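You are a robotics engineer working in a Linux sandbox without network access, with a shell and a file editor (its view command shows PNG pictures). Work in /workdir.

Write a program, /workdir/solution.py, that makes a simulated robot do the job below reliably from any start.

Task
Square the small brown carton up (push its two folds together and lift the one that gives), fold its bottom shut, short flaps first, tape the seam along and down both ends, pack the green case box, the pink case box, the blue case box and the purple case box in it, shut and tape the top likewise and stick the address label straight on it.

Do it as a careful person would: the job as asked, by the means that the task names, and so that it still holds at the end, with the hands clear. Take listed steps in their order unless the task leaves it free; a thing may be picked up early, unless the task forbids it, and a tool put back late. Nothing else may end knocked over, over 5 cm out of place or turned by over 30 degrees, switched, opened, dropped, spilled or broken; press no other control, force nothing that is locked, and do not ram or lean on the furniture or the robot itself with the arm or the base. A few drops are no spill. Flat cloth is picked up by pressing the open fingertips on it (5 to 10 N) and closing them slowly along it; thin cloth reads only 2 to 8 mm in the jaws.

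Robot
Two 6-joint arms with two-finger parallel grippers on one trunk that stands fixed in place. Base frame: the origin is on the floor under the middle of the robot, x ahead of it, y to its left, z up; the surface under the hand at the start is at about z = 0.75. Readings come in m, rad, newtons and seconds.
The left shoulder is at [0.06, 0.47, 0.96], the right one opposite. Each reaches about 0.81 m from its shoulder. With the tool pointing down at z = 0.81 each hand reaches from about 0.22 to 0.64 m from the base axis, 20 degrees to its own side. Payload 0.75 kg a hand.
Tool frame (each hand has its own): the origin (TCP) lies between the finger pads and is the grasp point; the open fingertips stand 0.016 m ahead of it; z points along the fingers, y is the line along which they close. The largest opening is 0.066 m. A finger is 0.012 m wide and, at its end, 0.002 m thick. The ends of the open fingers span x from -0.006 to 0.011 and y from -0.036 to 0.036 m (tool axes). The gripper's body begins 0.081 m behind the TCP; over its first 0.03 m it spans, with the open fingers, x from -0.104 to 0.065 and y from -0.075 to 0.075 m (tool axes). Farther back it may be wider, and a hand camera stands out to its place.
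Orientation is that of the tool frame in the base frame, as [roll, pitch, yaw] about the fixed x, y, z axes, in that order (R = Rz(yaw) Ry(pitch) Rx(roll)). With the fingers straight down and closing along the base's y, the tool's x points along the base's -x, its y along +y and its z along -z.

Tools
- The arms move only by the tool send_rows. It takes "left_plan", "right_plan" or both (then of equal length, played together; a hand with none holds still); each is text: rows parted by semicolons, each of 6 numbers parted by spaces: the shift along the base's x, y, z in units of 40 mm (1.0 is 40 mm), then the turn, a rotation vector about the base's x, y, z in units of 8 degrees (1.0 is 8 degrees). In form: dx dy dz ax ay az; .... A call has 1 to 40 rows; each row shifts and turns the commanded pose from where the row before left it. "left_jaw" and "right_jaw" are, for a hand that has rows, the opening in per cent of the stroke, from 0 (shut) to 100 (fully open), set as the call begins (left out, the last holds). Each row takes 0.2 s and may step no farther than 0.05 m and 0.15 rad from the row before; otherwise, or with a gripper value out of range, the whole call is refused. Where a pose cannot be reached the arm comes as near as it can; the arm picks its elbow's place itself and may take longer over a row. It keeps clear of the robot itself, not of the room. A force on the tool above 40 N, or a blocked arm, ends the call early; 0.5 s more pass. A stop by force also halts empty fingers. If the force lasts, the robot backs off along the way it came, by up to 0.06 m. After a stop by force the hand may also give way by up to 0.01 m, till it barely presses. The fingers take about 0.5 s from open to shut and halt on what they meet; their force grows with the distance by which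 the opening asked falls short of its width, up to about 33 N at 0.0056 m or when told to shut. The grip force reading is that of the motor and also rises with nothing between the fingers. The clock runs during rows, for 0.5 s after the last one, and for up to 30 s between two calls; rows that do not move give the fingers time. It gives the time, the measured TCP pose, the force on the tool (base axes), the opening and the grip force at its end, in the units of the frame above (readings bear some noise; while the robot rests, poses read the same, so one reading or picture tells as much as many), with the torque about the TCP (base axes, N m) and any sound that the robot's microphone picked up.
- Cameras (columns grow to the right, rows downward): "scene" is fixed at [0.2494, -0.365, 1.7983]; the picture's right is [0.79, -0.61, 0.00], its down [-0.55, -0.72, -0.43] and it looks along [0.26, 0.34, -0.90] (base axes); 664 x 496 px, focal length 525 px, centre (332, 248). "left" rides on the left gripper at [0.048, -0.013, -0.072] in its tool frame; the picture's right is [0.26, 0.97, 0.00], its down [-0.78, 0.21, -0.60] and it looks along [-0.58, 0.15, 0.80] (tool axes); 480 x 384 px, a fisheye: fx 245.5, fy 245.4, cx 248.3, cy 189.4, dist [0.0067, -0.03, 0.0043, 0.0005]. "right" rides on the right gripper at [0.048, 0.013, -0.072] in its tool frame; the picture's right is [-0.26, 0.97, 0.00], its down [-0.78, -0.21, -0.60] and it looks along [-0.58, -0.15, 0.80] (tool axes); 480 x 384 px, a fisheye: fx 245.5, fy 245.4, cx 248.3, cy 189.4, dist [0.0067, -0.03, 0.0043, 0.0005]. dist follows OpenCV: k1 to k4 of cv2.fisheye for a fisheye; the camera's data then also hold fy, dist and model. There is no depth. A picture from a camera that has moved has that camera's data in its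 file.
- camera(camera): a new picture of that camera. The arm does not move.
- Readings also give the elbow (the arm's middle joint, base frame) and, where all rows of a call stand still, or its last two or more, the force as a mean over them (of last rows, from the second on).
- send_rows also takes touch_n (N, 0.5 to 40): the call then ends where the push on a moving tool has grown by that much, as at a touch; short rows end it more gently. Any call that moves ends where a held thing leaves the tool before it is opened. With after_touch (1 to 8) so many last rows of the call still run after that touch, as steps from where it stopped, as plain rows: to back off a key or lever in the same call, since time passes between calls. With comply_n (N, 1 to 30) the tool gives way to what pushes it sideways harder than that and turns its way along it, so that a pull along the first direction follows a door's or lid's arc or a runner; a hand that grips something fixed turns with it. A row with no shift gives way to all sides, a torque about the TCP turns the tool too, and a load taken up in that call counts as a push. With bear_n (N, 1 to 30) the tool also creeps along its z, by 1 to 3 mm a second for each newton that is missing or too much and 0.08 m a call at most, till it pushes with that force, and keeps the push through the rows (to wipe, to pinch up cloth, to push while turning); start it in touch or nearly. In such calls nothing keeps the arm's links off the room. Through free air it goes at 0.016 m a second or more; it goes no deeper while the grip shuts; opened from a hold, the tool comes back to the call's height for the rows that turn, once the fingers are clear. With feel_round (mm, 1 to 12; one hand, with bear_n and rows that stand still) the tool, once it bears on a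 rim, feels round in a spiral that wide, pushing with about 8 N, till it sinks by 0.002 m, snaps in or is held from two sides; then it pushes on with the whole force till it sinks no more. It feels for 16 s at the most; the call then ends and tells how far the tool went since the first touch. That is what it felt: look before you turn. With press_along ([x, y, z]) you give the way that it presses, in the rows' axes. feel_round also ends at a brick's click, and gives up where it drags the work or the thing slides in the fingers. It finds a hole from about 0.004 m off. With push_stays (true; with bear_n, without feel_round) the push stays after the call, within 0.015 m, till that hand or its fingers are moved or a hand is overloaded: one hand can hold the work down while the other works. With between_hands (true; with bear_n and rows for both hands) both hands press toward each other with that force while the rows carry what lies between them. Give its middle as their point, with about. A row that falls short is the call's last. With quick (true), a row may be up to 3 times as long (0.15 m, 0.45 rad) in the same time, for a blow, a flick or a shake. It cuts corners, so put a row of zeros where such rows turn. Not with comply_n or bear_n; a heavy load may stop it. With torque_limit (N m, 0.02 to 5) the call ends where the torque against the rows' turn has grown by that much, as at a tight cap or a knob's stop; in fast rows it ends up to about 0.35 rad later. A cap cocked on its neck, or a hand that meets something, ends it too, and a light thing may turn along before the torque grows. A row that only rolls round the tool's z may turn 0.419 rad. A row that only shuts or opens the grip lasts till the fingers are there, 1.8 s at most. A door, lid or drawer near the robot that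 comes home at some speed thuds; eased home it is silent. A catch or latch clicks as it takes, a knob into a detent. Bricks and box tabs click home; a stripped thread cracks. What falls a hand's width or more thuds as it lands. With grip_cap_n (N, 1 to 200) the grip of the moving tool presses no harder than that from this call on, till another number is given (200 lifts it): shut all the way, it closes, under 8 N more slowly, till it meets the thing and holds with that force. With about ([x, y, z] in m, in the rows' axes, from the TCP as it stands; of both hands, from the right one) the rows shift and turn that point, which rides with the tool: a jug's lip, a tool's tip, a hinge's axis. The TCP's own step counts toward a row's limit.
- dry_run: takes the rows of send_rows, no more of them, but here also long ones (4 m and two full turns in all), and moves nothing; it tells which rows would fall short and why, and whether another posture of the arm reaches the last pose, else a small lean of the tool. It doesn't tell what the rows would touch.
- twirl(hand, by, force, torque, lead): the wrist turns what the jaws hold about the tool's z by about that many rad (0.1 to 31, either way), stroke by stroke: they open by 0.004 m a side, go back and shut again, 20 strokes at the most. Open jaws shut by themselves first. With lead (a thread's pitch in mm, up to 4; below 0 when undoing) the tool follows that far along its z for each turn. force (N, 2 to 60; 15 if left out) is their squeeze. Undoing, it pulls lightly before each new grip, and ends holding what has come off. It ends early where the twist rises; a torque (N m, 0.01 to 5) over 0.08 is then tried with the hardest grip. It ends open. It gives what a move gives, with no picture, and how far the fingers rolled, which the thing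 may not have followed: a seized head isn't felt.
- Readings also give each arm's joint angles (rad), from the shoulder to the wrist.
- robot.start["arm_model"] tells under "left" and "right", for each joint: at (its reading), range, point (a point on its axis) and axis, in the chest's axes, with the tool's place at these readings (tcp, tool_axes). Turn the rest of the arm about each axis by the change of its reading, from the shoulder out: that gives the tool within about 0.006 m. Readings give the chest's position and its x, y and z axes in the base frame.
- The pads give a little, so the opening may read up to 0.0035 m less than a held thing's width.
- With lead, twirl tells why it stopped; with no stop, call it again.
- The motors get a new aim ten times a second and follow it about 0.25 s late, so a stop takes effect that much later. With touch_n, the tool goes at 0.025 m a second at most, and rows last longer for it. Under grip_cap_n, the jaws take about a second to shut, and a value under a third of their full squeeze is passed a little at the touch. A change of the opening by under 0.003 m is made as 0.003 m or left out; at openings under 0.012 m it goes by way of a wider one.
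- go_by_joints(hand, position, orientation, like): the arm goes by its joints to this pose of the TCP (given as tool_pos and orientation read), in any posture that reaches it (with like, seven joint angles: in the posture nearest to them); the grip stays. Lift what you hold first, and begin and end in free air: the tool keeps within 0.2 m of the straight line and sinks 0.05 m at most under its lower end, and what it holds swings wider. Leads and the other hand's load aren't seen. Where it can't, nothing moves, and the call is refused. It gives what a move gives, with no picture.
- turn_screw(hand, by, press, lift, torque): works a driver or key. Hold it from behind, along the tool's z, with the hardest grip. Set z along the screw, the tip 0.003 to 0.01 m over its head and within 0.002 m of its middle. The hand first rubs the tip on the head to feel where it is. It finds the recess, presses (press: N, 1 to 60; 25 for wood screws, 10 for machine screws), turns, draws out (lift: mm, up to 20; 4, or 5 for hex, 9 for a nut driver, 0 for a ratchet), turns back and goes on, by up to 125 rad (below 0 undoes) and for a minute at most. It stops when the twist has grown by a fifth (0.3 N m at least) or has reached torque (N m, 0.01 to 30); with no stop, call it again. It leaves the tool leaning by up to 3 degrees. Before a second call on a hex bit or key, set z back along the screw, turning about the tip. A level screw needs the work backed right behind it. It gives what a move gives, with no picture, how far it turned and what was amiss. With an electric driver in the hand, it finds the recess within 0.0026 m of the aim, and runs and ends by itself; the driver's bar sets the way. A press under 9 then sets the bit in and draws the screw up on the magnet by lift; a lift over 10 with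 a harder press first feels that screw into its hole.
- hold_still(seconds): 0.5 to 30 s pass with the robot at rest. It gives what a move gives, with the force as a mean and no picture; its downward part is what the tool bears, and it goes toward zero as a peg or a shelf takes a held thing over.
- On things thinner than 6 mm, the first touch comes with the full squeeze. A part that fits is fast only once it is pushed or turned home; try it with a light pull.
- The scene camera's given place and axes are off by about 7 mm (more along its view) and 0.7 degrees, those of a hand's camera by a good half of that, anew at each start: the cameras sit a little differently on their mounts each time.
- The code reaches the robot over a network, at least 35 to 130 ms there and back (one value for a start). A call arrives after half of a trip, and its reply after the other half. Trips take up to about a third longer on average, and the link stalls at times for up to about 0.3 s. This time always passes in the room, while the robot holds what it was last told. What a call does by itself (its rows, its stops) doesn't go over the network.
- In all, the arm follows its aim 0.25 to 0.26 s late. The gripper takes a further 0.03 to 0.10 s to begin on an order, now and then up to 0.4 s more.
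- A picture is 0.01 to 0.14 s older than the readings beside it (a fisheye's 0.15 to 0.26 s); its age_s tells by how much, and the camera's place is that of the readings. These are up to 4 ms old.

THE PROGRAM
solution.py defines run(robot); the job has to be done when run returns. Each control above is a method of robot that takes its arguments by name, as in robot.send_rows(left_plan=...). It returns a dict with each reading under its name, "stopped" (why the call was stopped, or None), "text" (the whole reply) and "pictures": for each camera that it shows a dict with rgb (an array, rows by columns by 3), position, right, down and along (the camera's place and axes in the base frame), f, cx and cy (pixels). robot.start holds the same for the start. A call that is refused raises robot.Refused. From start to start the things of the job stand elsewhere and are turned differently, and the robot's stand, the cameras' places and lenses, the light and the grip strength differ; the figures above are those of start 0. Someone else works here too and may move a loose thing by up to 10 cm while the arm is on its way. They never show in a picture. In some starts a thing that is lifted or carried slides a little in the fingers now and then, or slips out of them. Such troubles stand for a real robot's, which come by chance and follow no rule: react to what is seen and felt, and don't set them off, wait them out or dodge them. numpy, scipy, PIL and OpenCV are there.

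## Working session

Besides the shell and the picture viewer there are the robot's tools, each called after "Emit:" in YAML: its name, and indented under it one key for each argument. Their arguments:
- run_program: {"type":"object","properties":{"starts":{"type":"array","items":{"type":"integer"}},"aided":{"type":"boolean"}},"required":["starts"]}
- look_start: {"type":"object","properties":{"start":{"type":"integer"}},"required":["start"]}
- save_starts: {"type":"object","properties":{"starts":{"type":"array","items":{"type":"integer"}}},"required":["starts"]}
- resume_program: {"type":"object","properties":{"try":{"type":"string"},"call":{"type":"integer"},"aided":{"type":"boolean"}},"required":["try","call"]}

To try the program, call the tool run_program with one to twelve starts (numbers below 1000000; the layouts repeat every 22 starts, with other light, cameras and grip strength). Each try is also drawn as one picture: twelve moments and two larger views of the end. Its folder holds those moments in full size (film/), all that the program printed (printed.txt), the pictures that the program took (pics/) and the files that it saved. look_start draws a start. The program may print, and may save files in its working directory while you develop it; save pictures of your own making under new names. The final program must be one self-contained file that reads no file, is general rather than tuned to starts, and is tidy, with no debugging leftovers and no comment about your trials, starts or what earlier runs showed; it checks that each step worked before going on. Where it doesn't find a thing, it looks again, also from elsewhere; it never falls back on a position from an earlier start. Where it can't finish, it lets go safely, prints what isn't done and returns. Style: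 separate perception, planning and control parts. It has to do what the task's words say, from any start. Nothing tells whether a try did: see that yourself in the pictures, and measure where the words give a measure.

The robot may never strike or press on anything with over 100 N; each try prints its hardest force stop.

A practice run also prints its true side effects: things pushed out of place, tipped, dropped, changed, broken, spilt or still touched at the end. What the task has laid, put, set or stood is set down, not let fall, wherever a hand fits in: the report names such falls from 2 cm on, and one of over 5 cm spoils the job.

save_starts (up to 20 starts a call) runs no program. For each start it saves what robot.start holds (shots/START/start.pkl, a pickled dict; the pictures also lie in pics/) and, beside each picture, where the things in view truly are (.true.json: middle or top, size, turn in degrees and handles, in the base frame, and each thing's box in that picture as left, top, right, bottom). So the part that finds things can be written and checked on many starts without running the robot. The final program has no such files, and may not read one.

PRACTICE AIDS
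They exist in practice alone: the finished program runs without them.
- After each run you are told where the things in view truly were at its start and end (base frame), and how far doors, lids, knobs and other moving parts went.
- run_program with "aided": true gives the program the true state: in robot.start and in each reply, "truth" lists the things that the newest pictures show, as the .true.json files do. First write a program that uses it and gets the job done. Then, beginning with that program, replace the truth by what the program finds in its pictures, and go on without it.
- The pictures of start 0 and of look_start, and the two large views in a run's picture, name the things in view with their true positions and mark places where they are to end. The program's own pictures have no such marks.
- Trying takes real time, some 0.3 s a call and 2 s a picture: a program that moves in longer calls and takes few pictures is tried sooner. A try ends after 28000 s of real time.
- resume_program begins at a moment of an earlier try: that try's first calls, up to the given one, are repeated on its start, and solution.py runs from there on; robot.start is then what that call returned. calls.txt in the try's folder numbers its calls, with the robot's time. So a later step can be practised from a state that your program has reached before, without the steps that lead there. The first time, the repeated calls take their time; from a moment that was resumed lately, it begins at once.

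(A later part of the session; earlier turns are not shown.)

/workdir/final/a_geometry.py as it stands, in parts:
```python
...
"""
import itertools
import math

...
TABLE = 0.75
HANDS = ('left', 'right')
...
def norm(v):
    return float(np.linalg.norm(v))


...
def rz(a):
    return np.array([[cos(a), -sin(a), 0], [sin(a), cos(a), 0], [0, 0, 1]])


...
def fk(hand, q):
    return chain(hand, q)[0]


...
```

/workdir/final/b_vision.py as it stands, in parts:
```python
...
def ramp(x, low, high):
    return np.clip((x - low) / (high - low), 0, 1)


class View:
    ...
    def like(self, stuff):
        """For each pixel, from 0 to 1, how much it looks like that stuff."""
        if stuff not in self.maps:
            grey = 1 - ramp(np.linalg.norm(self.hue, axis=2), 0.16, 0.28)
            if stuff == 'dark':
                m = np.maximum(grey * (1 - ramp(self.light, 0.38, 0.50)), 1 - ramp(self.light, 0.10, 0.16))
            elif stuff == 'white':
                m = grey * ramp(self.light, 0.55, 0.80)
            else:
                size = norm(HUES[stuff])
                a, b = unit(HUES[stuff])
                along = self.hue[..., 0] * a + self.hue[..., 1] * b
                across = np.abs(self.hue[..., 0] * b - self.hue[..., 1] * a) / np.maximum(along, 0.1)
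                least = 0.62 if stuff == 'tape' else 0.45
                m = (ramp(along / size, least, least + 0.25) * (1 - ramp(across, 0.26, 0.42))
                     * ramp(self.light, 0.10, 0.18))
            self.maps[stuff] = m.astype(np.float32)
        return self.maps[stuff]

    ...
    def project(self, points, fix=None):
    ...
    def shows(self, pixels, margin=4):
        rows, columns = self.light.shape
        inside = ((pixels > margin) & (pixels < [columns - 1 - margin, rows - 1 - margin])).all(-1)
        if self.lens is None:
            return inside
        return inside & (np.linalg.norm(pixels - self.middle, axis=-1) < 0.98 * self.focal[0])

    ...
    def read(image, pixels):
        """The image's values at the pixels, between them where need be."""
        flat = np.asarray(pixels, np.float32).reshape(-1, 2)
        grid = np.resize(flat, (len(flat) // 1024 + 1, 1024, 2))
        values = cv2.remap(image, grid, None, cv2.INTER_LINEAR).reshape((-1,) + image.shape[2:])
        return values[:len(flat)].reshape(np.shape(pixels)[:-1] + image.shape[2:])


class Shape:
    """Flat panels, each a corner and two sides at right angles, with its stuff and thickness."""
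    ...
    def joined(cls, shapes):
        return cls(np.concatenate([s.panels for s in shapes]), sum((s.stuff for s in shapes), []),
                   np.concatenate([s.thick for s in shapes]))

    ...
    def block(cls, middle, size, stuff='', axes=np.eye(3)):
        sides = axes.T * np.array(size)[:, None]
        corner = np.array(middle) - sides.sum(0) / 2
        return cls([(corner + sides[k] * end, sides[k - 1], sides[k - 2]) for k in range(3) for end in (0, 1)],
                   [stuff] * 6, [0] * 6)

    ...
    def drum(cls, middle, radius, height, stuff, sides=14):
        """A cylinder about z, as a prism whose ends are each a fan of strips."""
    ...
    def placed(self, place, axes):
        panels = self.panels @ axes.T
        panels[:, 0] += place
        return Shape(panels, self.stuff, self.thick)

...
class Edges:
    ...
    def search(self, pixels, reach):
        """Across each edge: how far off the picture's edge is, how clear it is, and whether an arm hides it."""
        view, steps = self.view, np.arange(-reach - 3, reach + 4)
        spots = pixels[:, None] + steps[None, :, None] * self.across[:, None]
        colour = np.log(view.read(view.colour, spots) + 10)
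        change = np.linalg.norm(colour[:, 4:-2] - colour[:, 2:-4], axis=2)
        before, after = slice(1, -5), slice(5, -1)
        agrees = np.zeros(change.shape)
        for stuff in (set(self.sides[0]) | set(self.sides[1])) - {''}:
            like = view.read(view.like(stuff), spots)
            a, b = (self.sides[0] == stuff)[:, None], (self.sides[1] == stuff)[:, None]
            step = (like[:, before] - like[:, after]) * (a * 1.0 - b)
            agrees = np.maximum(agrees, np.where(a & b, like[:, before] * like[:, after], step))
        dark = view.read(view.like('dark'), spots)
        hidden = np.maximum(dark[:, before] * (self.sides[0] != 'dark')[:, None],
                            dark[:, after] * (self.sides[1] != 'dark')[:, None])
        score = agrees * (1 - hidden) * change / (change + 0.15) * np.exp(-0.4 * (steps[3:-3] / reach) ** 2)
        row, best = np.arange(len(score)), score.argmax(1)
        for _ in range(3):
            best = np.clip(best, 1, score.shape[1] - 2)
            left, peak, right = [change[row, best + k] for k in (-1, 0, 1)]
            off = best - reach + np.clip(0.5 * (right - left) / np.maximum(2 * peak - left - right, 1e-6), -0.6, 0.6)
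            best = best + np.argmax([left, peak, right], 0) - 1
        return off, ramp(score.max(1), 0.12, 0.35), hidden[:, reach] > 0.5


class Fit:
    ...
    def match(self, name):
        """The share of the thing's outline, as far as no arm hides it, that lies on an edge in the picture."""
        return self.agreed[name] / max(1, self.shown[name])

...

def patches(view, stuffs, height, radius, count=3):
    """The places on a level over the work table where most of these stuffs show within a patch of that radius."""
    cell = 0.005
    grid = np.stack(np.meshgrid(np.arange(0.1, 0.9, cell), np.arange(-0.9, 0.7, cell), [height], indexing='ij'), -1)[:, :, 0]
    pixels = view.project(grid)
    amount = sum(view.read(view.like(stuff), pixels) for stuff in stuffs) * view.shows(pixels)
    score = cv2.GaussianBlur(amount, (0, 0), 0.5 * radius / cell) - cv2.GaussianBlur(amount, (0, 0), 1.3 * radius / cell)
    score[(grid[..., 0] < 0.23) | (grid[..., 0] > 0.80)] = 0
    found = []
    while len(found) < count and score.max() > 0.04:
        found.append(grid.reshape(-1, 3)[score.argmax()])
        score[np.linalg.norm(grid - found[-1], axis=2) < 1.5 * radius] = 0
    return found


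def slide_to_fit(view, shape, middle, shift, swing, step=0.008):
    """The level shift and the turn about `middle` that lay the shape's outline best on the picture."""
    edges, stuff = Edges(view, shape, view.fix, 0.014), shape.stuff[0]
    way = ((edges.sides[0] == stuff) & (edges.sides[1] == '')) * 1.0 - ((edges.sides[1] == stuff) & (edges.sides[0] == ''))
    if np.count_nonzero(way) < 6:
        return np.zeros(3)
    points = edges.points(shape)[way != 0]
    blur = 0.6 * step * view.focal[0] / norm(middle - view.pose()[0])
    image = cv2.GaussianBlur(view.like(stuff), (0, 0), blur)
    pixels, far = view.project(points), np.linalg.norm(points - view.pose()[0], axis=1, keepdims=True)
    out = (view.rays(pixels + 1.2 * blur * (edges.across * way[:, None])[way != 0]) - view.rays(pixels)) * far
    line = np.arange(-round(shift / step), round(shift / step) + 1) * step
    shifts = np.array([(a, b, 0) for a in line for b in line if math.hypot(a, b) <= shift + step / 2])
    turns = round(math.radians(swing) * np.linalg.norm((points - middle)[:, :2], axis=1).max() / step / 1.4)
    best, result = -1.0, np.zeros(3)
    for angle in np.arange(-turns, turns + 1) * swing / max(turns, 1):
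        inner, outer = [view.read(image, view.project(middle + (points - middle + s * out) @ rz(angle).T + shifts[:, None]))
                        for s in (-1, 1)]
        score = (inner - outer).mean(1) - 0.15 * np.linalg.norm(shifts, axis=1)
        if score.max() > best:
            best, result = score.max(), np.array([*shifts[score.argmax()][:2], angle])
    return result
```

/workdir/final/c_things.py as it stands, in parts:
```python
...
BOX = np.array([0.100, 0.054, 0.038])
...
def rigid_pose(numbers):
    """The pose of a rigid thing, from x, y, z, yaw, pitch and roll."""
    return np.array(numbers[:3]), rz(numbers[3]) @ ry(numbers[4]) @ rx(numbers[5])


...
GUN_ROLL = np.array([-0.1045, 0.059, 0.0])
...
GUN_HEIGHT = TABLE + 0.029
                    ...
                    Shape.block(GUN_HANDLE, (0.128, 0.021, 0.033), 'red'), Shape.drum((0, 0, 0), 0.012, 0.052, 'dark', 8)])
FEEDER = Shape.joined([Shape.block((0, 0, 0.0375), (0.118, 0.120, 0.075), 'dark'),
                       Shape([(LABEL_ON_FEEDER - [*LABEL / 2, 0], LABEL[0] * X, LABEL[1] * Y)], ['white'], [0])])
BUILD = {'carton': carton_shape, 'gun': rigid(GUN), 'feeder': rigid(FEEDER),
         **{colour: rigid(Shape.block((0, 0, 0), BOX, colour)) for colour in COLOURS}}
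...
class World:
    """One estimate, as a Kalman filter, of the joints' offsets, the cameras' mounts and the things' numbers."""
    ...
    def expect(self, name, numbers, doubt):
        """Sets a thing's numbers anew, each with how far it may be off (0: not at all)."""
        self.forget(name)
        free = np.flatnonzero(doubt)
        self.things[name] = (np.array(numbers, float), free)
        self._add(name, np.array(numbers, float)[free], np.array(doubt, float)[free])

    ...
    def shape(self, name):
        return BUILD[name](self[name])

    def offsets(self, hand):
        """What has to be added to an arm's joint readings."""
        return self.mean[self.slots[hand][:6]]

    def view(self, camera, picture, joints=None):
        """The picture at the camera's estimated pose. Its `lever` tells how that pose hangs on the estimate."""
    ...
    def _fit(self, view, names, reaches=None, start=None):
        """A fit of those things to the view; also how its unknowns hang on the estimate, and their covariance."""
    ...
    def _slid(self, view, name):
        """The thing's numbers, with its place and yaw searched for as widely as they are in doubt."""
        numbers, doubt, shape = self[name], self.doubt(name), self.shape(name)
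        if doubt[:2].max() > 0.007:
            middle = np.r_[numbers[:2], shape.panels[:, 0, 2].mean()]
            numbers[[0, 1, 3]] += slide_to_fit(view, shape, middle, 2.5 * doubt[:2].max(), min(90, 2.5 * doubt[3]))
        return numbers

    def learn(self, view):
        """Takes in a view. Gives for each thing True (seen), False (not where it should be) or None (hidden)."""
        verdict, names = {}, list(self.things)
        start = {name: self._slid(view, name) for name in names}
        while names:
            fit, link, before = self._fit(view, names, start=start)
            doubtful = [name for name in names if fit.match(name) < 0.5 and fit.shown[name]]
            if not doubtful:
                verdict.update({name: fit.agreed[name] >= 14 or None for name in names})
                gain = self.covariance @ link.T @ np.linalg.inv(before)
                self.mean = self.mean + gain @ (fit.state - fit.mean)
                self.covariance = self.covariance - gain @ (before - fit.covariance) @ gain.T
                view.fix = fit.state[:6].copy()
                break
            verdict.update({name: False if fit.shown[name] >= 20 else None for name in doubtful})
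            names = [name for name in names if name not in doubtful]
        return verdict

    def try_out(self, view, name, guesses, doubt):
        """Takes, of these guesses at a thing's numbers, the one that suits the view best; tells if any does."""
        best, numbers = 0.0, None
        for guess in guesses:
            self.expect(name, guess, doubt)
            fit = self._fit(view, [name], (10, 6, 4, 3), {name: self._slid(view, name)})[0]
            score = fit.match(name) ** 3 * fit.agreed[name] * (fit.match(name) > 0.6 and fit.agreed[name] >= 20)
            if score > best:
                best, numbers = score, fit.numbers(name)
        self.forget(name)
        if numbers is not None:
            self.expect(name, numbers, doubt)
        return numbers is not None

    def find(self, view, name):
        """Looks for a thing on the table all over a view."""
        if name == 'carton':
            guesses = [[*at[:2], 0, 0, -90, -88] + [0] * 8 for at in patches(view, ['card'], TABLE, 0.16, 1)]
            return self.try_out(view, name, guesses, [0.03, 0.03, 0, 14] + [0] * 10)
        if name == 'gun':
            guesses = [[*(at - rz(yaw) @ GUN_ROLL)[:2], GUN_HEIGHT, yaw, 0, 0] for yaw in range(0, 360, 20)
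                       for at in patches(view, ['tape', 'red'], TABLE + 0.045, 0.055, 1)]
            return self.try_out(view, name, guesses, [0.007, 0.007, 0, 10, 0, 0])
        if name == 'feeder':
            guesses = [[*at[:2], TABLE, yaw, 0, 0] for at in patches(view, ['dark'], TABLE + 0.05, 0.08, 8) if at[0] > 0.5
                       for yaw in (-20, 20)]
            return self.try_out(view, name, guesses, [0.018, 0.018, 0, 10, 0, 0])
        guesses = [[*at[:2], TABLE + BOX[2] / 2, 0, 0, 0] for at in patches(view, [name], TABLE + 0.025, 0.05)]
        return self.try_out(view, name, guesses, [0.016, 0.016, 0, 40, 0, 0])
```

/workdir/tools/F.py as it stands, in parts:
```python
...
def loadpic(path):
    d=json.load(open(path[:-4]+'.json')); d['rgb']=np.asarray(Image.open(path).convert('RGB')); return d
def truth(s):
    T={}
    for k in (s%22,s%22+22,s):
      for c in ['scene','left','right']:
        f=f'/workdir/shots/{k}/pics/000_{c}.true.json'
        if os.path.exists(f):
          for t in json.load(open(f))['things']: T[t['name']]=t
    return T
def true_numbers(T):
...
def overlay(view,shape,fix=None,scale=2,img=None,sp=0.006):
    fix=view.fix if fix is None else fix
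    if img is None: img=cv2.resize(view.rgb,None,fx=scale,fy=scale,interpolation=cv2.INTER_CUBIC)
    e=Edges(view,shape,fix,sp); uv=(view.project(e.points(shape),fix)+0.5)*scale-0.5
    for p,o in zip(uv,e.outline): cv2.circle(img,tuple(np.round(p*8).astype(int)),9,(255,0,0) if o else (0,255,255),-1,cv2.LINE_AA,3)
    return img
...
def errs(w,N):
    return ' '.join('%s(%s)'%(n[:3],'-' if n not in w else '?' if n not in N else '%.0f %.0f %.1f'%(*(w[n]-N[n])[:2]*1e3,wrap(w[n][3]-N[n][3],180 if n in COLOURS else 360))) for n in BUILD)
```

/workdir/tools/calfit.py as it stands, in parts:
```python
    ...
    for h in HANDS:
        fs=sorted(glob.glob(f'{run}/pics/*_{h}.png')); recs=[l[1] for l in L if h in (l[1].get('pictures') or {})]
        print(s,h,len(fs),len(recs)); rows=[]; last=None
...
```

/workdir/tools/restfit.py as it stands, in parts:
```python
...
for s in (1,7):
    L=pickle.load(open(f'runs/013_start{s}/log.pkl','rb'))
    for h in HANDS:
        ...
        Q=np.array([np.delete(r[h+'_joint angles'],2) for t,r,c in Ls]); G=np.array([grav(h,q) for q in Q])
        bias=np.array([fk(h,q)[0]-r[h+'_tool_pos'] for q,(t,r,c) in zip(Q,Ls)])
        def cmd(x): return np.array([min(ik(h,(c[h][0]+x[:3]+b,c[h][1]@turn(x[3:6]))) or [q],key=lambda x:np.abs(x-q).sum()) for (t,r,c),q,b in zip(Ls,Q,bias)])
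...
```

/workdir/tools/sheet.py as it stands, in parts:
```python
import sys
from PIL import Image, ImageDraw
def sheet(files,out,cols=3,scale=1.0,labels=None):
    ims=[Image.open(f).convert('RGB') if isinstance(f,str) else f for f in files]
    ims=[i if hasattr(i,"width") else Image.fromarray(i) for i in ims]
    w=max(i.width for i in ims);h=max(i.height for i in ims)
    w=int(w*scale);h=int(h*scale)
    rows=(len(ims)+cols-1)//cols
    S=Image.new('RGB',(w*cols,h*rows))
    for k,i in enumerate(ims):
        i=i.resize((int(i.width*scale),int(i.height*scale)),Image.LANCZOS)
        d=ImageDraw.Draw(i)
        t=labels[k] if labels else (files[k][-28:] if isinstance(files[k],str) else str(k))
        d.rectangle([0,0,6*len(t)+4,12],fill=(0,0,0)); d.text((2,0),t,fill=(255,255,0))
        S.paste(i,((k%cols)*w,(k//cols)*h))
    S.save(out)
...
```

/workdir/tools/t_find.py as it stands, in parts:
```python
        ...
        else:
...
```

View /workdir/view/a.png

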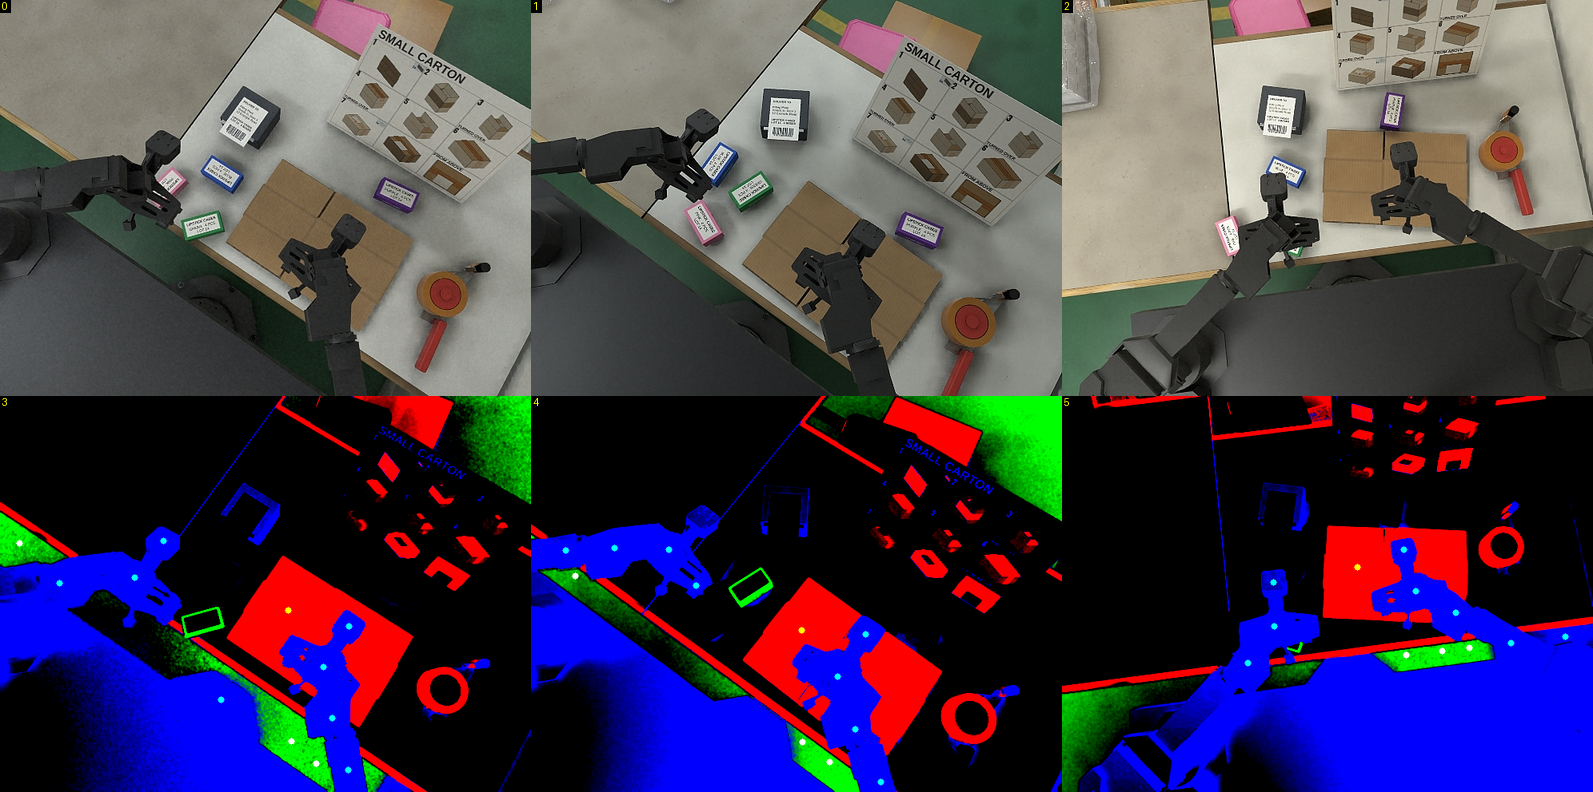

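```bash
cd /workdir; python3 - <<'E'
exec(open('tools/F.py').read())
for s in (1,7,9,12,17):
  st=pickle.load(open(f'shots/{s}/start.pkl','rb')); w=World(); N=true_numbers(truth(s))
  for c in ('scene','left'):
    v=w.view(c,st['pictures'][c],np.delete(st.get(c+'_joint angles',[0]*7),2))
    w.things.clear() if 0 else None
    for n in N: w.expect(n,N[n],[1e-4,1e-4,0,.01]+[0]*(len(N[n])-4))
    r=w.learn(v); p,R=rigid_pose(N['feeder']); o=''
    for P in ([p+R@[x,y,.075] for x in(-.02,0,.02,.04) for y in(-.05,.05)],[p+R@[-.059,y,z] for z in(.02,.03) for y in(-.03,0,.03)],[[.15,y,.76] for y in(-.1,0,.1,.2)]):
        u=v.project(np.array(P)); o+=' | %s %.2f'%(np.round(np.median(v.read(v.hue,u),0),2),np.median(v.read(v.light,u)))
    d=v.like('dark')>.9; g=v.like('green')>.9
    print(s,c,o,'dark',np.round(np.percentile(v.hue[d&(v.light>.12)],[5,50,95],axis=0).T,2).tolist(),'floor',np.round(np.median(v.hue[g],0),2),r)
E
```

```text
1 scene  | [-0.07  0.1 ] 0.42 | [-0.01  0.03] 0.91 | [-0.01  0.06] 0.37 dark [[-0.05, -0.01, 0.03], [-0.06, 0.03, 0.07]] floor [-0.47 -0.3 ] {'carton': True, 'green': True, 'pink': True, 'blue': True, 'purple': True, 'feeder': True, 'gun': True}
1 left  | [-0.05  0.08] 0.53 | [-0.07  0.11] 0.28 | [0. 0.] 0.00 dark [[-0.03, -0.0, 0.03], [-0.05, -0.01, 0.03]] floor [-0.49 -0.28] {'purple': False, 'feeder': False, 'carton': True, 'green': True, 'pink': True, 'blue': True, 'gun': None}
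7 scene  | [-0.07  0.11] 0.43 | [-0.01  0.04] 0.83 | [-0.02  0.08] 0.38 dark [[-0.06, -0.02, 0.02], [-0.04, 0.04, 0.08]] floor [-0.48 -0.25] {'carton': True, 'green': True, 'pink': None, 'blue': True, 'purple': True, 'feeder': True, 'gun': True}
7 left  | [-0.06  0.09] 0.47 | [-0.07  0.11] 0.32 | [0. 0.] 0.00 dark [[-0.04, -0.01, 0.03], [-0.06, -0.0, 0.04]] floor [-0.5  -0.27] {'carton': True, 'green': True, 'pink': True, 'blue': True, 'purple': True, 'feeder': True, 'gun': None}
9 scene  | [-0.06  0.09] 0.49 | [0.   0.01] 1.22 | [-0.02  0.05] 0.33 dark [[-0.04, -0.01, 0.02], [-0.04, 0.03, 0.06]] floor [-0.48 -0.26] {'carton': True, 'green': True, 'pink': True, 'blue': True, 'purple': True, 'feeder': True, 'gun': True}
9 left  | [-0.05  0.08] 0.49 | [-0.06  0.07] 0.19 | [0. 0.] 0.00 dark [[-0.03, 0.01, 0.04], [-0.09, -0.03, 0.01]] floor [-0.54 -0.3 ] {'carton': True, 'green': True, 'pink': True, 'blue': True, 'purple': None, 'feeder': True, 'gun': None}
12 scene  | [-0.05  0.08] 0.46 | [-0.01  0.03] 1.13 | [-0.01  0.05] 0.33 dark [[-0.03, -0.01, 0.02], [-0.05, 0.02, 0.06]] floor [-0.43 -0.33] {'carton': True, 'green': None, 'pink': True, 'blue': True, 'purple': True, 'feeder': True, 'gun': True}
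12 left  | [-0.03  0.08] 0.51 | [-0.06  0.1 ] 0.28 | [0. 0.] 0.00 dark [[-0.03, 0.02, 0.07], [-0.09, -0.03, 0.04]] floor [-0.49 -0.29] {'carton': True, 'green': True, 'pink': True, 'blue': True, 'purple': None, 'feeder': True, 'gun': None}
17 scene  | [-0.08  0.11] 0.38 | [-0.02  0.04] 0.93 | [-0.02  0.06] 0.45 dark [[-0.06, -0.02, 0.01], [-0.05, 0.03, 0.07]] floor [-0.57 -0.32] {'carton': True, 'green': True, 'pink': True, 'blue': True, 'purple': True, 'feeder': True, 'gun': True}
17 left  | [-0.07  0.07] 0.39 | [-0.05  0.07] 0.36 | [0. 0.] 0.00 dark [[-0.05, -0.01, 0.03], [-0.08, -0.02, 0.04]] floor [-0.47 -0.3 ] {'feeder': False, 'carton': True, 'green': True, 'pink': True, 'blue': True, 'purple': None, 'gun': None}
```

```bash
cd /workdir; python3 - <<'E'
s=open('final/b_vision.py').read()
s=s.replace("""            elif stuff == 'white':
                m = grey * ramp(self.light, 0.55, 0.80)""","""            elif stuff == 'slate':
                m = grey * (1 - ramp(self.light, 0.55, 0.72))
            elif stuff == 'white':
                m = grey * ramp(self.light, 0.60, 0.85)""")
s=s.replace("""        hidden = np.maximum(dark[:, before] * (self.sides[0] != 'dark')[:, None],
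                            dark[:, after] * (self.sides[1] != 'dark')[:, None])""","""        a, b = [~np.isin(side, ('dark', 'slate'))[:, None] for side in self.sides]
        hidden = np.maximum(dark[:, before] * a, dark[:, after] * b)""")
old=s[s.index("def patches("):s.index("def slide_to_fit")]
new='''def patches(view, stuff, height, radius, count, core=None):
    """The places on a level over the work table where that stuff makes a patch, maybe round a core of another."""
    cell = 0.005
    grid = np.stack(np.broadcast_arrays(*np.ix_(np.arange(0.1, 0.9, cell), np.arange(-0.9, 0.7, cell)), height), -1)
    pixels = view.project(grid)
    usable = view.shows(pixels) & (grid[..., 0] > 0.25)

    def spread(what, share):
        return cv2.GaussianBlur(view.read(view.like(what), pixels) * usable, (0, 0), share * radius / cell)

    score = spread(stuff, 0.55) - spread(stuff, 1.3)
    score *= (spread(core, 0.2) if core else 1) * (np.abs(grid[..., 0] - 0.53) < 0.25)
    found = []
    while len(found) < count and score.max() > 0.02:
        found.append(grid.reshape(-1, 3)[score.argmax()])
        score[np.linalg.norm(grid - found[-1], axis=2) < radius] = 0
    return found


'''
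s=s.replace(old,new); open('final/b_vision.py','w').write(s)
s=open('final/c_things.py').read()
s=s.replace("(0.118, 0.120, 0.075), 'dark')","(0.118, 0.120, 0.075), 'slate')")
s=s.replace("patches(view, ['card'], TABLE, 0.16, 1)","patches(view, 'card', TABLE, 0.20, 1)").replace("patches(view, ['tape', 'red'], TABLE + 0.045, 0.055, 1)","patches(view, 'tape', TABLE + 0.05, 0.08, 1, 'red')")
s=s.replace("""for at in patches(view, ['dark'], TABLE + 0.05, 0.08, 8) if at[0] > 0.5
                       for yaw in (-20, 20)]""","""for yaw in (-20, 20)
                       for at in patches(view, 'slate', TABLE + 0.07, 0.10, 5, 'white')]""")
s=s.replace("patches(view, [name], TABLE + 0.025, 0.05)","patches(view, name, TABLE + 0.035, 0.06, 3, 'white')")
open('final/c_things.py','w').write(s)
E
python3 tools/t_find.py "range(22)"
```

```text
0  s:+++++++ l:+.++++. r:+++.+++ car(0 5 -1.5) gun(?) fee(3 2 0.5) gre(9 6 -0.2) pin(6 7 -1.1) blu(7 6 -0.4) pur(1 1 -1.3) 3.6s
1  s:+++++++ l:+.++++X r:++++.++ car(4 -3 -0.4) gun(0 -2 -0.7) fee(4 -5 0.6) gre(6 -3 0.5) pin(7 -3 -0.6) blu(7 -4 -0.6) pur(3 -4 0.2) 3.1s
2  s: + ++++ l: . ++++ r: + +..+ car(-) gun(?) fee(-) gre(-0 -4 -1.2) pin(1 -1 -0.9) blu(1 -6 -0.5) pur(-5 -10 -0.9) 2.7s
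3  s:+++++++ l:+.+++X. r:+X.++.+ car(-19 -12 -1.2) gun(?) fee(-11 -17 -1.8) gre(-12 -11 -0.8) pin(-12 -14 -1.3) blu(-15 -15 -1.0) pur(-21 -16 -1.2) 3.4s
4  s:+++++++ l:....... r:+X++.+. car(-4 -3 -0.1) gun(-214 -19 -122.0) fee(-4 -6 -0.8) gre(-2 -4 -0.6) pin(-2 -5 0.3) blu(-2 -5 0.2) pur(-3 -5 -0.2) 3.1s
5  s:+++++++ l:+.+++++ r:++.+.++ car(-6 -3 0.1) gun(?) fee(-10 -4 1.3) gre(-6 -4 -0.2) pin(-6 -4 0.1) blu(-5 -3 0.6) pur(-6 -4 1.1) 3.1s
6  s:+++++++ l:+.++++. r:++.++++ car(-4 -1 -0.6) gun(?) fee(-2 -3 -0.1) gre(-1 0 -0.4) pin(1 -0 -0.8) blu(0 -1 -0.8) pur(-5 -3 -0.2) 3.0s
7  s:++++ ++ l:+.++ ++ r:+X++ .+ car(10 10 1.7) gun(16 20 2.5) fee(1 14 1.6) gre(4 9 1.2) pin(-) blu(3 12 1.4) pur(12 15 1.6) 3.0s
8  s:++++ ++ l:+.++ +. r:++++ ++ car(-0 7 1.1) gun(?) fee(-5 8 0.2) gre(-3 6 0.6) pin(-) blu(-4 7 1.1) pur(3 9 0.8) 2.9s
9  s: ++++++ l: .++++. r: +++..+ car(-) gun(1 -2 -0.5) fee(5 1 -0.1) gre(4 2 -0.5) pin(3 2 0.2) blu(5 3 0.4) pur(3 -1 0.1) 2.7s
10  s:++ ++ + l:+. ++ . r:++ +. + car(-8 1 0.6) gun(-9 2 -0.6) fee(-) gre(-9 -1 0.3) pin(-9 1 0.9) blu(-) pur(-8 0 -0.2) 3.0s
11  s:+++++++ l:+.++++. r:+X.++.+ car(-2 -1 -0.5) gun(?) fee(-4 -1 -0.0) gre(-2 -1 0.3) pin(-1 -0 0.2) blu(-1 0 -0.7) pur(-2 -0 1.0) 3.3s
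12  s:+++ +++ l:+.+ ++. r:+++ .++ car(4 0 1.3) gun(13 8 1.3) fee(-5 6 1.7) gre(-) pin(-7 -3 1.1) blu(-2 2 1.5) pur(5 5 1.4) 2.8s
13  s:+++++++ l:+.++++. r:++.+..+ car(-0 -8 0.4) gun(?) fee(-4 -7 0.3) gre(-3 -10 1.0) pin(-2 -8 0.1) blu(-3 -9 1.6) pur(0 -7 0.6) 3.4s
14  s:++++ ++ l:+.++ +. r:+X++ .+ car(-5 -5 -0.9) gun(?) fee(-2 -9 0.0) gre(1 -5 -0.9) pin(-) blu(2 -7 -1.3) pur(-5 -8 -0.9) 3.0s
15  s:+++++++ l:+.+++++ r:+++++.+ car(-13 6 -0.6) gun(?) fee(-11 3 -1.3) gre(-8 5 -0.2) pin(-6 8 2.4) blu(-8 4 -1.1) pur(-14 4 0.6) 3.3s
16  s: ++++++ l: ...... r: +.++.+ car(-) gun(?) fee(-20 -2 0.3) gre(-19 -3 -0.1) pin(-19 -2 -0.7) blu(-19 -2 -0.3) pur(-19 -5 1.1) 2.8s
17  s:+++++++ l:+.++++. r:++.+.++ car(-10 -8 -1.1) gun(-17 -11 -1.9) fee(-4 -12 0.4) gre(-3 -11 -0.3) pin(-5 -8 -1.0) blu(-7 -13 -0.3) pur(-12 -13 -1.5) 3.2s
18  s:++ ++++ l:+. +++. r:XX +XXX car(-11 3 -0.0) gun(?) fee(-) gre(-9 2 0.5) pin(-9 3 -0.5) blu(-9 2 -0.4) pur(-11 2 -0.6) 2.8s
19  s:+++++++ l:+.+.++. r:++.++++ car(0 16 0.8) gun(?) fee(-5 17 1.7) gre(-2 18 0.9) pin(-4 14 0.6) blu(-4 16 0.6) pur(1 19 0.3) 2.9s
20  s:++++++  l:+.X+++  r:++X+++  car(-3 19 0.2) gun(?) fee(-119 73 -2.1) gre(-2 19 -0.7) pin(-3 18 -0.1) blu(-3 18 0.7) pur(-) 2.8s
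21  s:++ ++++ l:+. +++. r:++ ++++ car(-5 5 0.4) gun(?) fee(-) gre(-5 4 0.1) pin(-5 5 -0.1) blu(-6 4 -0.6) pur(-7 5 -0.2) 3.0s
```

```bash
cd /workdir; python3 - <<'E'
s=open('final/c_things.py').read()
old=s[s.index("    def try_out("):]
new='''    def best_guess(self, view, name, guesses, doubt):
        """Fits each guess at a thing's numbers to the view; gives the best numbers, or None if none will do."""
        trial, best, numbers = copy.deepcopy(self), 0.0, None
        for guess in guesses:
            trial.expect(name, guess, doubt)
            fit = trial._fit(view, [name], (10, 6, 4, 3), {name: trial._slid(view, name)})[0]
            score = fit.match(name) ** 3 * fit.agreed[name]
            if score > best and fit.match(name) > 0.65 and fit.agreed[name] >= 20:
                best, numbers = score, fit.numbers(name)
        return numbers

    def find(self, view, name):
        """Looks all over a view for a thing as it lies at the start. Tells whether it was found."""
        if name == 'carton':
            doubt = [0.04, 0.04, 0, 14] + [0] * 10
            guesses = [[*at[:2], 0, 0, -90, -88] + [0] * 8 for at in patches(view, 'card', TABLE, 0.20, 1)]
        elif name == 'gun':
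            doubt = [0.007, 0.007, 0, 10, 0, 0]
            guesses = [[*(at - rz(yaw) @ GUN_ROLL)[:2], GUN_HEIGHT, yaw, 0, 0] for yaw in range(0, 360, 20)
                       for at in patches(view, 'tape', TABLE + 0.05, 0.08, 1, 'red')]
        elif name == 'feeder':
            doubt = [0.018, 0.018, 0, 10, 0, 0]
            guesses = [[*at[:2], TABLE, yaw, 0, 0] for at in patches(view, 'slate', TABLE + 0.07, 0.10, 5, 'white')
                       for yaw in (-20, 20)]
        else:
            doubt = [0.016, 0.016, 0, 40, 0, 0]
            guesses = [[*at[:2], TABLE + BOX[2] / 2, 0, 0, 0] for at in patches(view, name, TABLE + 0.035, 0.06, 3, 'white')]
        numbers = self.best_guess(view, name, guesses, doubt)
        if numbers is not None:
            self.expect(name, numbers, doubt)
        return numbers is not None


'''
s=s.replace(old,new)
s=s.replace("""            verdict.update({name: False if fit.shown[name] >= 20 else None for name in doubtful})
""","""            if max(fit.agreed[name] * (name not in doubtful) for name in names) < 40:
                doubtful = [min(doubtful, key=fit.match)]
            verdict.update({name: False if fit.shown[name] >= 20 else None for name in doubtful})
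""")
open('final/c_things.py','w').write(s)
s=open('final/a_geometry.py').read()
open('final/a_geometry.py','w').write(s.replace("import itertools\n","import copy\nimport heapq\nimport itertools\n"))
E
cat > tools/t_cal.py <<'E'
exec(open('tools/F.py').read())
for s in (1,7):
    run=f'runs/013_start{s}'; L=pickle.load(open(run+'/log.pkl','rb')); N=true_numbers(truth(s)); V={}
    for h in HANDS:
        V[h]=[]
        for f,i in zip(sorted(glob.glob(f'{run}/pics/*_{h}.png')),[j for j,l in enumerate(L) if h in (l[1].get('pictures') or {})]):
            while h+'_tool_pos' not in L[i][1]: i-=1
            V[h].append((loadpic(f),np.delete(L[i][1][h+'_joint angles'],2)))
    ref=World()
    for n in N: ref.expect(n,N[n],[3e-4,3e-4,0,.3]+[0]*(len(N[n])-4))
    for k in range(31):
        for h in HANDS: ref.learn(ref.view(h,*V[h][k]))
    print('ref',[np.round(np.degrees(ref.offsets(h)),1) for h in HANDS],[np.round(ref.mean[ref.slots[h][9:]]*1e3,1) for h in HANDS],errs(ref,N))
    w=World(); v=w.view('scene',loadpic(run+'/pics/000_scene.png'))
    for n in BUILD: w.find(v,n)
    w.learn(v)
    for k in range(31):
        o=''
        for h in HANDS:
            t=time.time(); v=w.view(h,*V[h][k]); r=w.learn(v); o+=' '+''.join({True:'+',False:'X',None:'.'}[r[n]] if n in r else ' ' for n in BUILD)
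            for n in BUILD:
                if n not in w and k>1: w.find(v,n)
            e=[fk(h,q+w.offsets(h))[0]-fk(h,q+ref.offsets(h))[0] for _,q in V[h]]; o+=' tip %s'%np.round(np.sqrt(np.mean(np.square(e),0))*1e3,1)
        if k in(0,1,2,3,5,7,10,15,30): print(k,o,errs(w,N),'%.1f'%(time.time()-t))
E
python3 tools/t_cal.py
```

```text
ref [array([-1.1, -0.8,  1.1,  3.6, -2.4,  2. ]), array([-0.8,  0.2, -0.3,  1.8,  1. ,  1.2])] [array([-3.4, -0.5, -5.7]), array([-2.4, -1.2,  3.4])] car(0 0 -0.0) gun(-0 0 -0.3) fee(-0 -0 -0.3) gre(-0 0 -0.0) pin(0 0 -0.1) blu(1 -0 -0.1) pur(0 -0 0.2)
0  +.++++X tip [6.6 2.4 4.1] ++++.++ tip [2.6 4.9 3.2] car(4 -4 -0.4) gun(0 -3 -0.6) fee(4 -5 0.6) gre(6 -4 0.4) pin(7 -4 -0.6) blu(7 -4 -0.6) pur(2 -5 0.2) 0.3
1  +X+++++ tip [3.2 3.5 1.9] +.++++. tip [2.2 4.8 0.2] car(4 -7 -0.4) gun(1 -6 -0.6) fee(4 -8 0.6) gre(6 -6 0.4) pin(7 -6 -0.6) blu(7 -7 -0.3) pur(3 -8 0.6) 0.2
2  +++.+++ tip [2.9 4.5 1.8] +X+++++ tip [4.4 5.3 0.8] car(5 -6 -0.4) gun(1 -5 -0.6) fee(4 -7 0.6) gre(7 -6 0.4) pin(7 -6 -0.6) blu(7 -6 -0.3) pur(4 -7 0.7) 0.2
3  +X++++. tip [3.7 3.8 1.9] +X++++. tip [4.1 4.6 0.7] car(5 -5 -0.4) gun(1 -4 -0.6) fee(4 -6 0.5) gre(6 -5 0.3) pin(7 -5 -0.6) blu(7 -5 -0.2) pur(4 -6 0.7) 0.3
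5  +X+++++ tip [3.7 3.3 1.7] +++..+. tip [3.8 4.6 0.7] car(4 -5 -0.4) gun(1 -5 -0.7) fee(4 -6 0.4) gre(6 -4 0.2) pin(7 -4 -0.6) blu(7 -5 -0.3) pur(3 -6 0.7) 0.2
7  ++X+++. tip [4.  3.1 1.3] +++..+. tip [3.5 4.3 0.6] car(4 -5 -0.4) gun(1 -4 -0.8) fee(3 -6 0.3) gre(6 -4 0.2) pin(7 -4 -0.6) blu(7 -5 -0.3) pur(3 -6 0.7) 0.6
10  +.X++++ tip [4.1 3.2 1.3] +.++.++ tip [3.2 4.1 0.4] car(4 -4 -0.4) gun(0 -4 -0.8) fee(3 -6 0.3) gre(5 -4 0.2) pin(7 -4 -0.6) blu(7 -4 -0.4) pur(3 -6 0.7) 0.2
15  +++++++ tip [4.  3.1 1.3] +.+++++ tip [2.5 3.5 0.1] car(3 -4 -0.4) gun(-1 -4 -0.8) fee(3 -5 0.1) gre(5 -3 0.1) pin(6 -3 -0.6) blu(6 -4 -0.5) pur(2 -5 0.6) 0.1
30  ++.++++ tip [4.  2.9 1.2] +.+++++ tip [2.2 3.3 0.2] car(3 -3 -0.4) gun(-0 -4 -0.8) fee(3 -5 -0.0) gre(5 -3 -0.0) pin(6 -3 -0.6) blu(6 -4 -0.4) pur(2 -5 0.6) 0.2
ref [array([-0.4,  0.3, -0.1,  0.9,  0.6, -3.1]), array([ 1.1, -0.1,  0.2, -3.3, -0.1,  3.7])] [array([ 5.9, -1.5,  1.8]), array([ 0.4, -2.9,  1. ])] car(0 0 0.5) gun(0 0 0.1) fee(-1 0 0.0) gre(-0 -0 0.2) pin(-0 0 -0.1) blu(0 0 0.1) pur(-0 -0 0.1)
0  +.++ ++ tip [1.5 6.1 1.3] +X++ .+ tip [6.2 4.1 1.3] car(10 10 1.7) gun(16 20 2.5) fee(1 14 1.6) gre(4 9 1.2) pin(-) blu(3 12 1.4) pur(12 15 1.7) 0.5
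1  ++++ ++ tip [1.2 6.5 0.9] ++++ ++ tip [0.8 2.3 2.9] car(6 9 1.3) gun(9 16 2.0) fee(-0 11 1.0) gre(2 7 0.7) pin(-) blu(2 10 1.0) pur(7 12 1.1) 0.3
2  ++++ +. tip [1.1 4.8 1.1] ++.++.+ tip [1.6 2.4 3.4] car(2 5 1.0) gun(4 12 1.8) fee(-3 6 0.9) gre(-1 4 0.5) pin(-5 5 0.1) blu(-1 6 0.7) pur(2 7 1.0) 0.3
3  ++X++++ tip [1.3 2.5 0.7] +++++++ tip [0.7 1.7 2.6] car(2 4 1.0) gun(3 10 1.7) fee(-3 5 0.8) gre(-1 3 0.5) pin(-3 3 -0.0) blu(-1 4 0.8) pur(2 5 0.9) 0.4
5  +++++.+ tip [0.8 2.1 0.4] +.+++++ tip [0.5 1.7 2.1] car(2 3 0.9) gun(3 10 1.8) fee(-3 4 0.8) gre(-1 2 0.6) pin(-3 2 0.3) blu(-1 4 0.8) pur(1 5 0.9) 0.2
7  +++++++ tip [0.6 2.3 0.5] ++++.++ tip [0.6 1.8 1.7] car(1 4 0.9) gun(2 9 1.7) fee(-4 4 0.8) gre(-1 2 0.5) pin(-3 3 0.3) blu(-1 4 0.7) pur(1 5 0.8) 0.3
10  +++++++ tip [1.2 2.7 0.6] +.+++++ tip [0.7 2.3 1.5] car(1 4 0.9) gun(2 10 1.7) fee(-4 5 0.8) gre(-2 3 0.5) pin(-3 3 0.3) blu(-1 4 0.8) pur(1 5 0.9) 0.2
15  +++++++ tip [1.1 2.8 0.6] +.++++. tip [0.8 2.4 1.3] car(1 4 0.9) gun(2 10 1.7) fee(-4 5 0.8) gre(-2 3 0.5) pin(-3 3 0.2) blu(-1 5 0.7) pur(1 5 0.9) 0.2
30  +++++++ tip [1.1 3.  0.7] +.+++++ tip [0.7 2.8 1.3] car(1 4 0.9) gun(3 10 1.7) fee(-4 6 0.7) gre(-2 3 0.6) pin(-3 4 0.2) blu(-2 5 0.8) pur(1 6 0.8) 0.1
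```

```bash
cd /workdir; cat > tools/t_dims.py <<'E'
exec(open('tools/F.py').read())
ims=[]; 
for s in (1,7):
    run=f'runs/013_start{s}'; L=pickle.load(open(run+'/log.pkl','rb')); N=true_numbers(truth(s)); ref=World()
    for n in N: ref.expect(n,N[n],[3e-4,3e-4,0,.3]+[0]*(len(N[n])-4))
    for h,name in (('left','feeder'),('right','gun')):
        c=0
        for k,(f,i) in enumerate(zip(sorted(glob.glob(f'{run}/pics/*_{h}.png')),[j for j,l in enumerate(L) if h in (l[1].get('pictures') or {})])):
            while h+'_tool_pos' not in L[i][1]: i-=1
            v=ref.view(h,loadpic(f),np.delete(L[i][1][h+'_joint angles'],2)); r=ref.learn(v)
            if k>2 and r[name] is not None and c<3 and (r[name] is False or k>12):
                c+=1; p,R=rigid_pose(N[name]); u=v.project(p+R@([-.13,.04,0] if name=='gun' else [0,0,.04])); S=4
                im=Image.fromarray(overlay(v,ref.shape(name),scale=S,sp=.008)); ims.append(im.crop((int(u[0]-55)*S,int(u[1]-55)*S,int(u[0]+55)*S,int(u[1]+55)*S))); print(r[name],end=' ')
            if c==3: break
sheet(ims,'view/a.png',4,0.9)
E
python3 tools/t_dims.py
```

```text
False False False False True True False False True True True True 
```

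View /workdir/view/a.png

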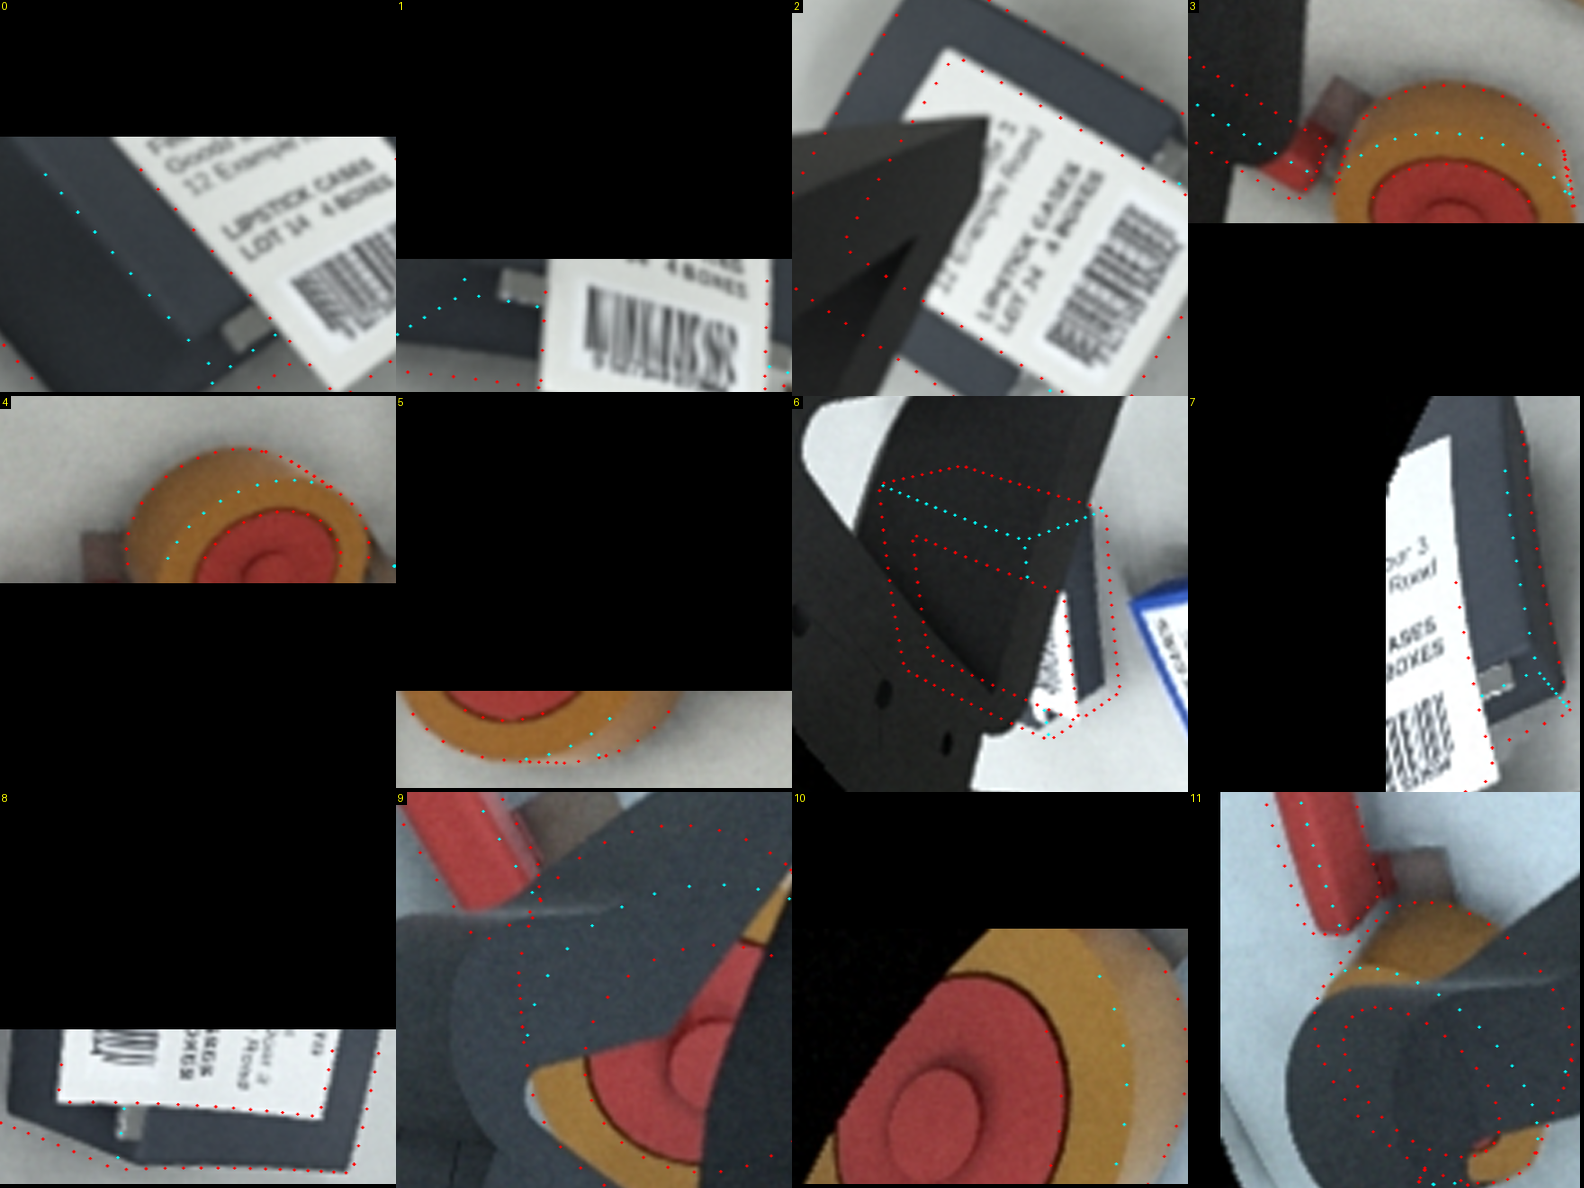

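```bash
cd /workdir; cat > tools/t_dims2.py <<'E'
exec(open('tools/F.py').read())
def fb(n):
    x0,x1,w,h,l0,l1,lw,lz=n[6:]
    return Shape.joined([Shape.block(((x0+x1)/2,0,h/2),(x1-x0,w,h),'slate'),Shape([((l0,-lw/2,lz),(l1-l0)*X,lw*Y)],['white'],[0])]).placed(*rigid_pose(n))
def gb(n):
    a,b,r,hh,r2,x0,x1,hy,w,h,rx_,ry_,rr=n[6:]
    return Shape.joined([Shape.drum((a,b,0),r,hh,'tape',18),Shape.drum((a,b,0),r2,hh+.002,'red'),Shape.block(((x0+x1)/2,hy,0),(x1-x0,w,h),'red'),Shape.drum((rx_,ry_,0),rr,.052,'dark',8)]).placed(*rigid_pose(n))
BUILD['feeder']=fb; BUILD['gun']=gb
for s in (1,7):
    run=f'runs/013_start{s}'; L=pickle.load(open(run+'/log.pkl','rb')); N=true_numbers(truth(s)); ref=World()
    for n in N:
        if n not in('gun','feeder'): ref.expect(n,N[n],[3e-4,3e-4,0,.3]+[0]*(len(N[n])-4))
    for k in range(31):
      if k==6:
        ref.expect('feeder',np.r_[N['feeder'],-.05,.059,.12,.074,-.083,.033,.076,.0755],[3e-4,3e-4,0,.3,0,0]+[.003]*3+[.001]+[.003]*3+[.0002])
        ref.expect('gun',np.r_[N['gun'],-.1045,.059,.054,.048,.0375,-.295,-.167,.0335,.02,.031,0,0,.012],[3e-4,3e-4,0,.3,0,0]+[.002]*13)
      for h in HANDS:
        f=sorted(glob.glob(f'{run}/pics/*_{h}.png'))[k]; i=[j for j,l in enumerate(L) if h in (l[1].get('pictures') or {})][k]
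        while h+'_tool_pos' not in L[i][1]: i-=1
        r=ref.learn(ref.view(h,loadpic(f),np.delete(L[i][1][h+'_joint angles'],2)))
    print(np.round(ref['feeder'][6:]*1e3,1),np.round(ref['gun'][6:]*1e3,1))
E
python3 tools/t_dims2.py
```

```text
[-48.6  56.7 116.3  72.6 -83.6  32.9  78.6  75.2] [-105.6   59.5   53.5   48.4   39.2 -292.7 -166.3   34.6   17.4   28.5   -0.7    1.2   10.8]
[-48.7  57.  117.8  73.1 -84.4  32.6  78.   75.2] [-105.4   60.5   52.7   49.1   38.2 -292.4 -165.5   34.5   19.1   28.5   -1.3    1.9   10.7]
```

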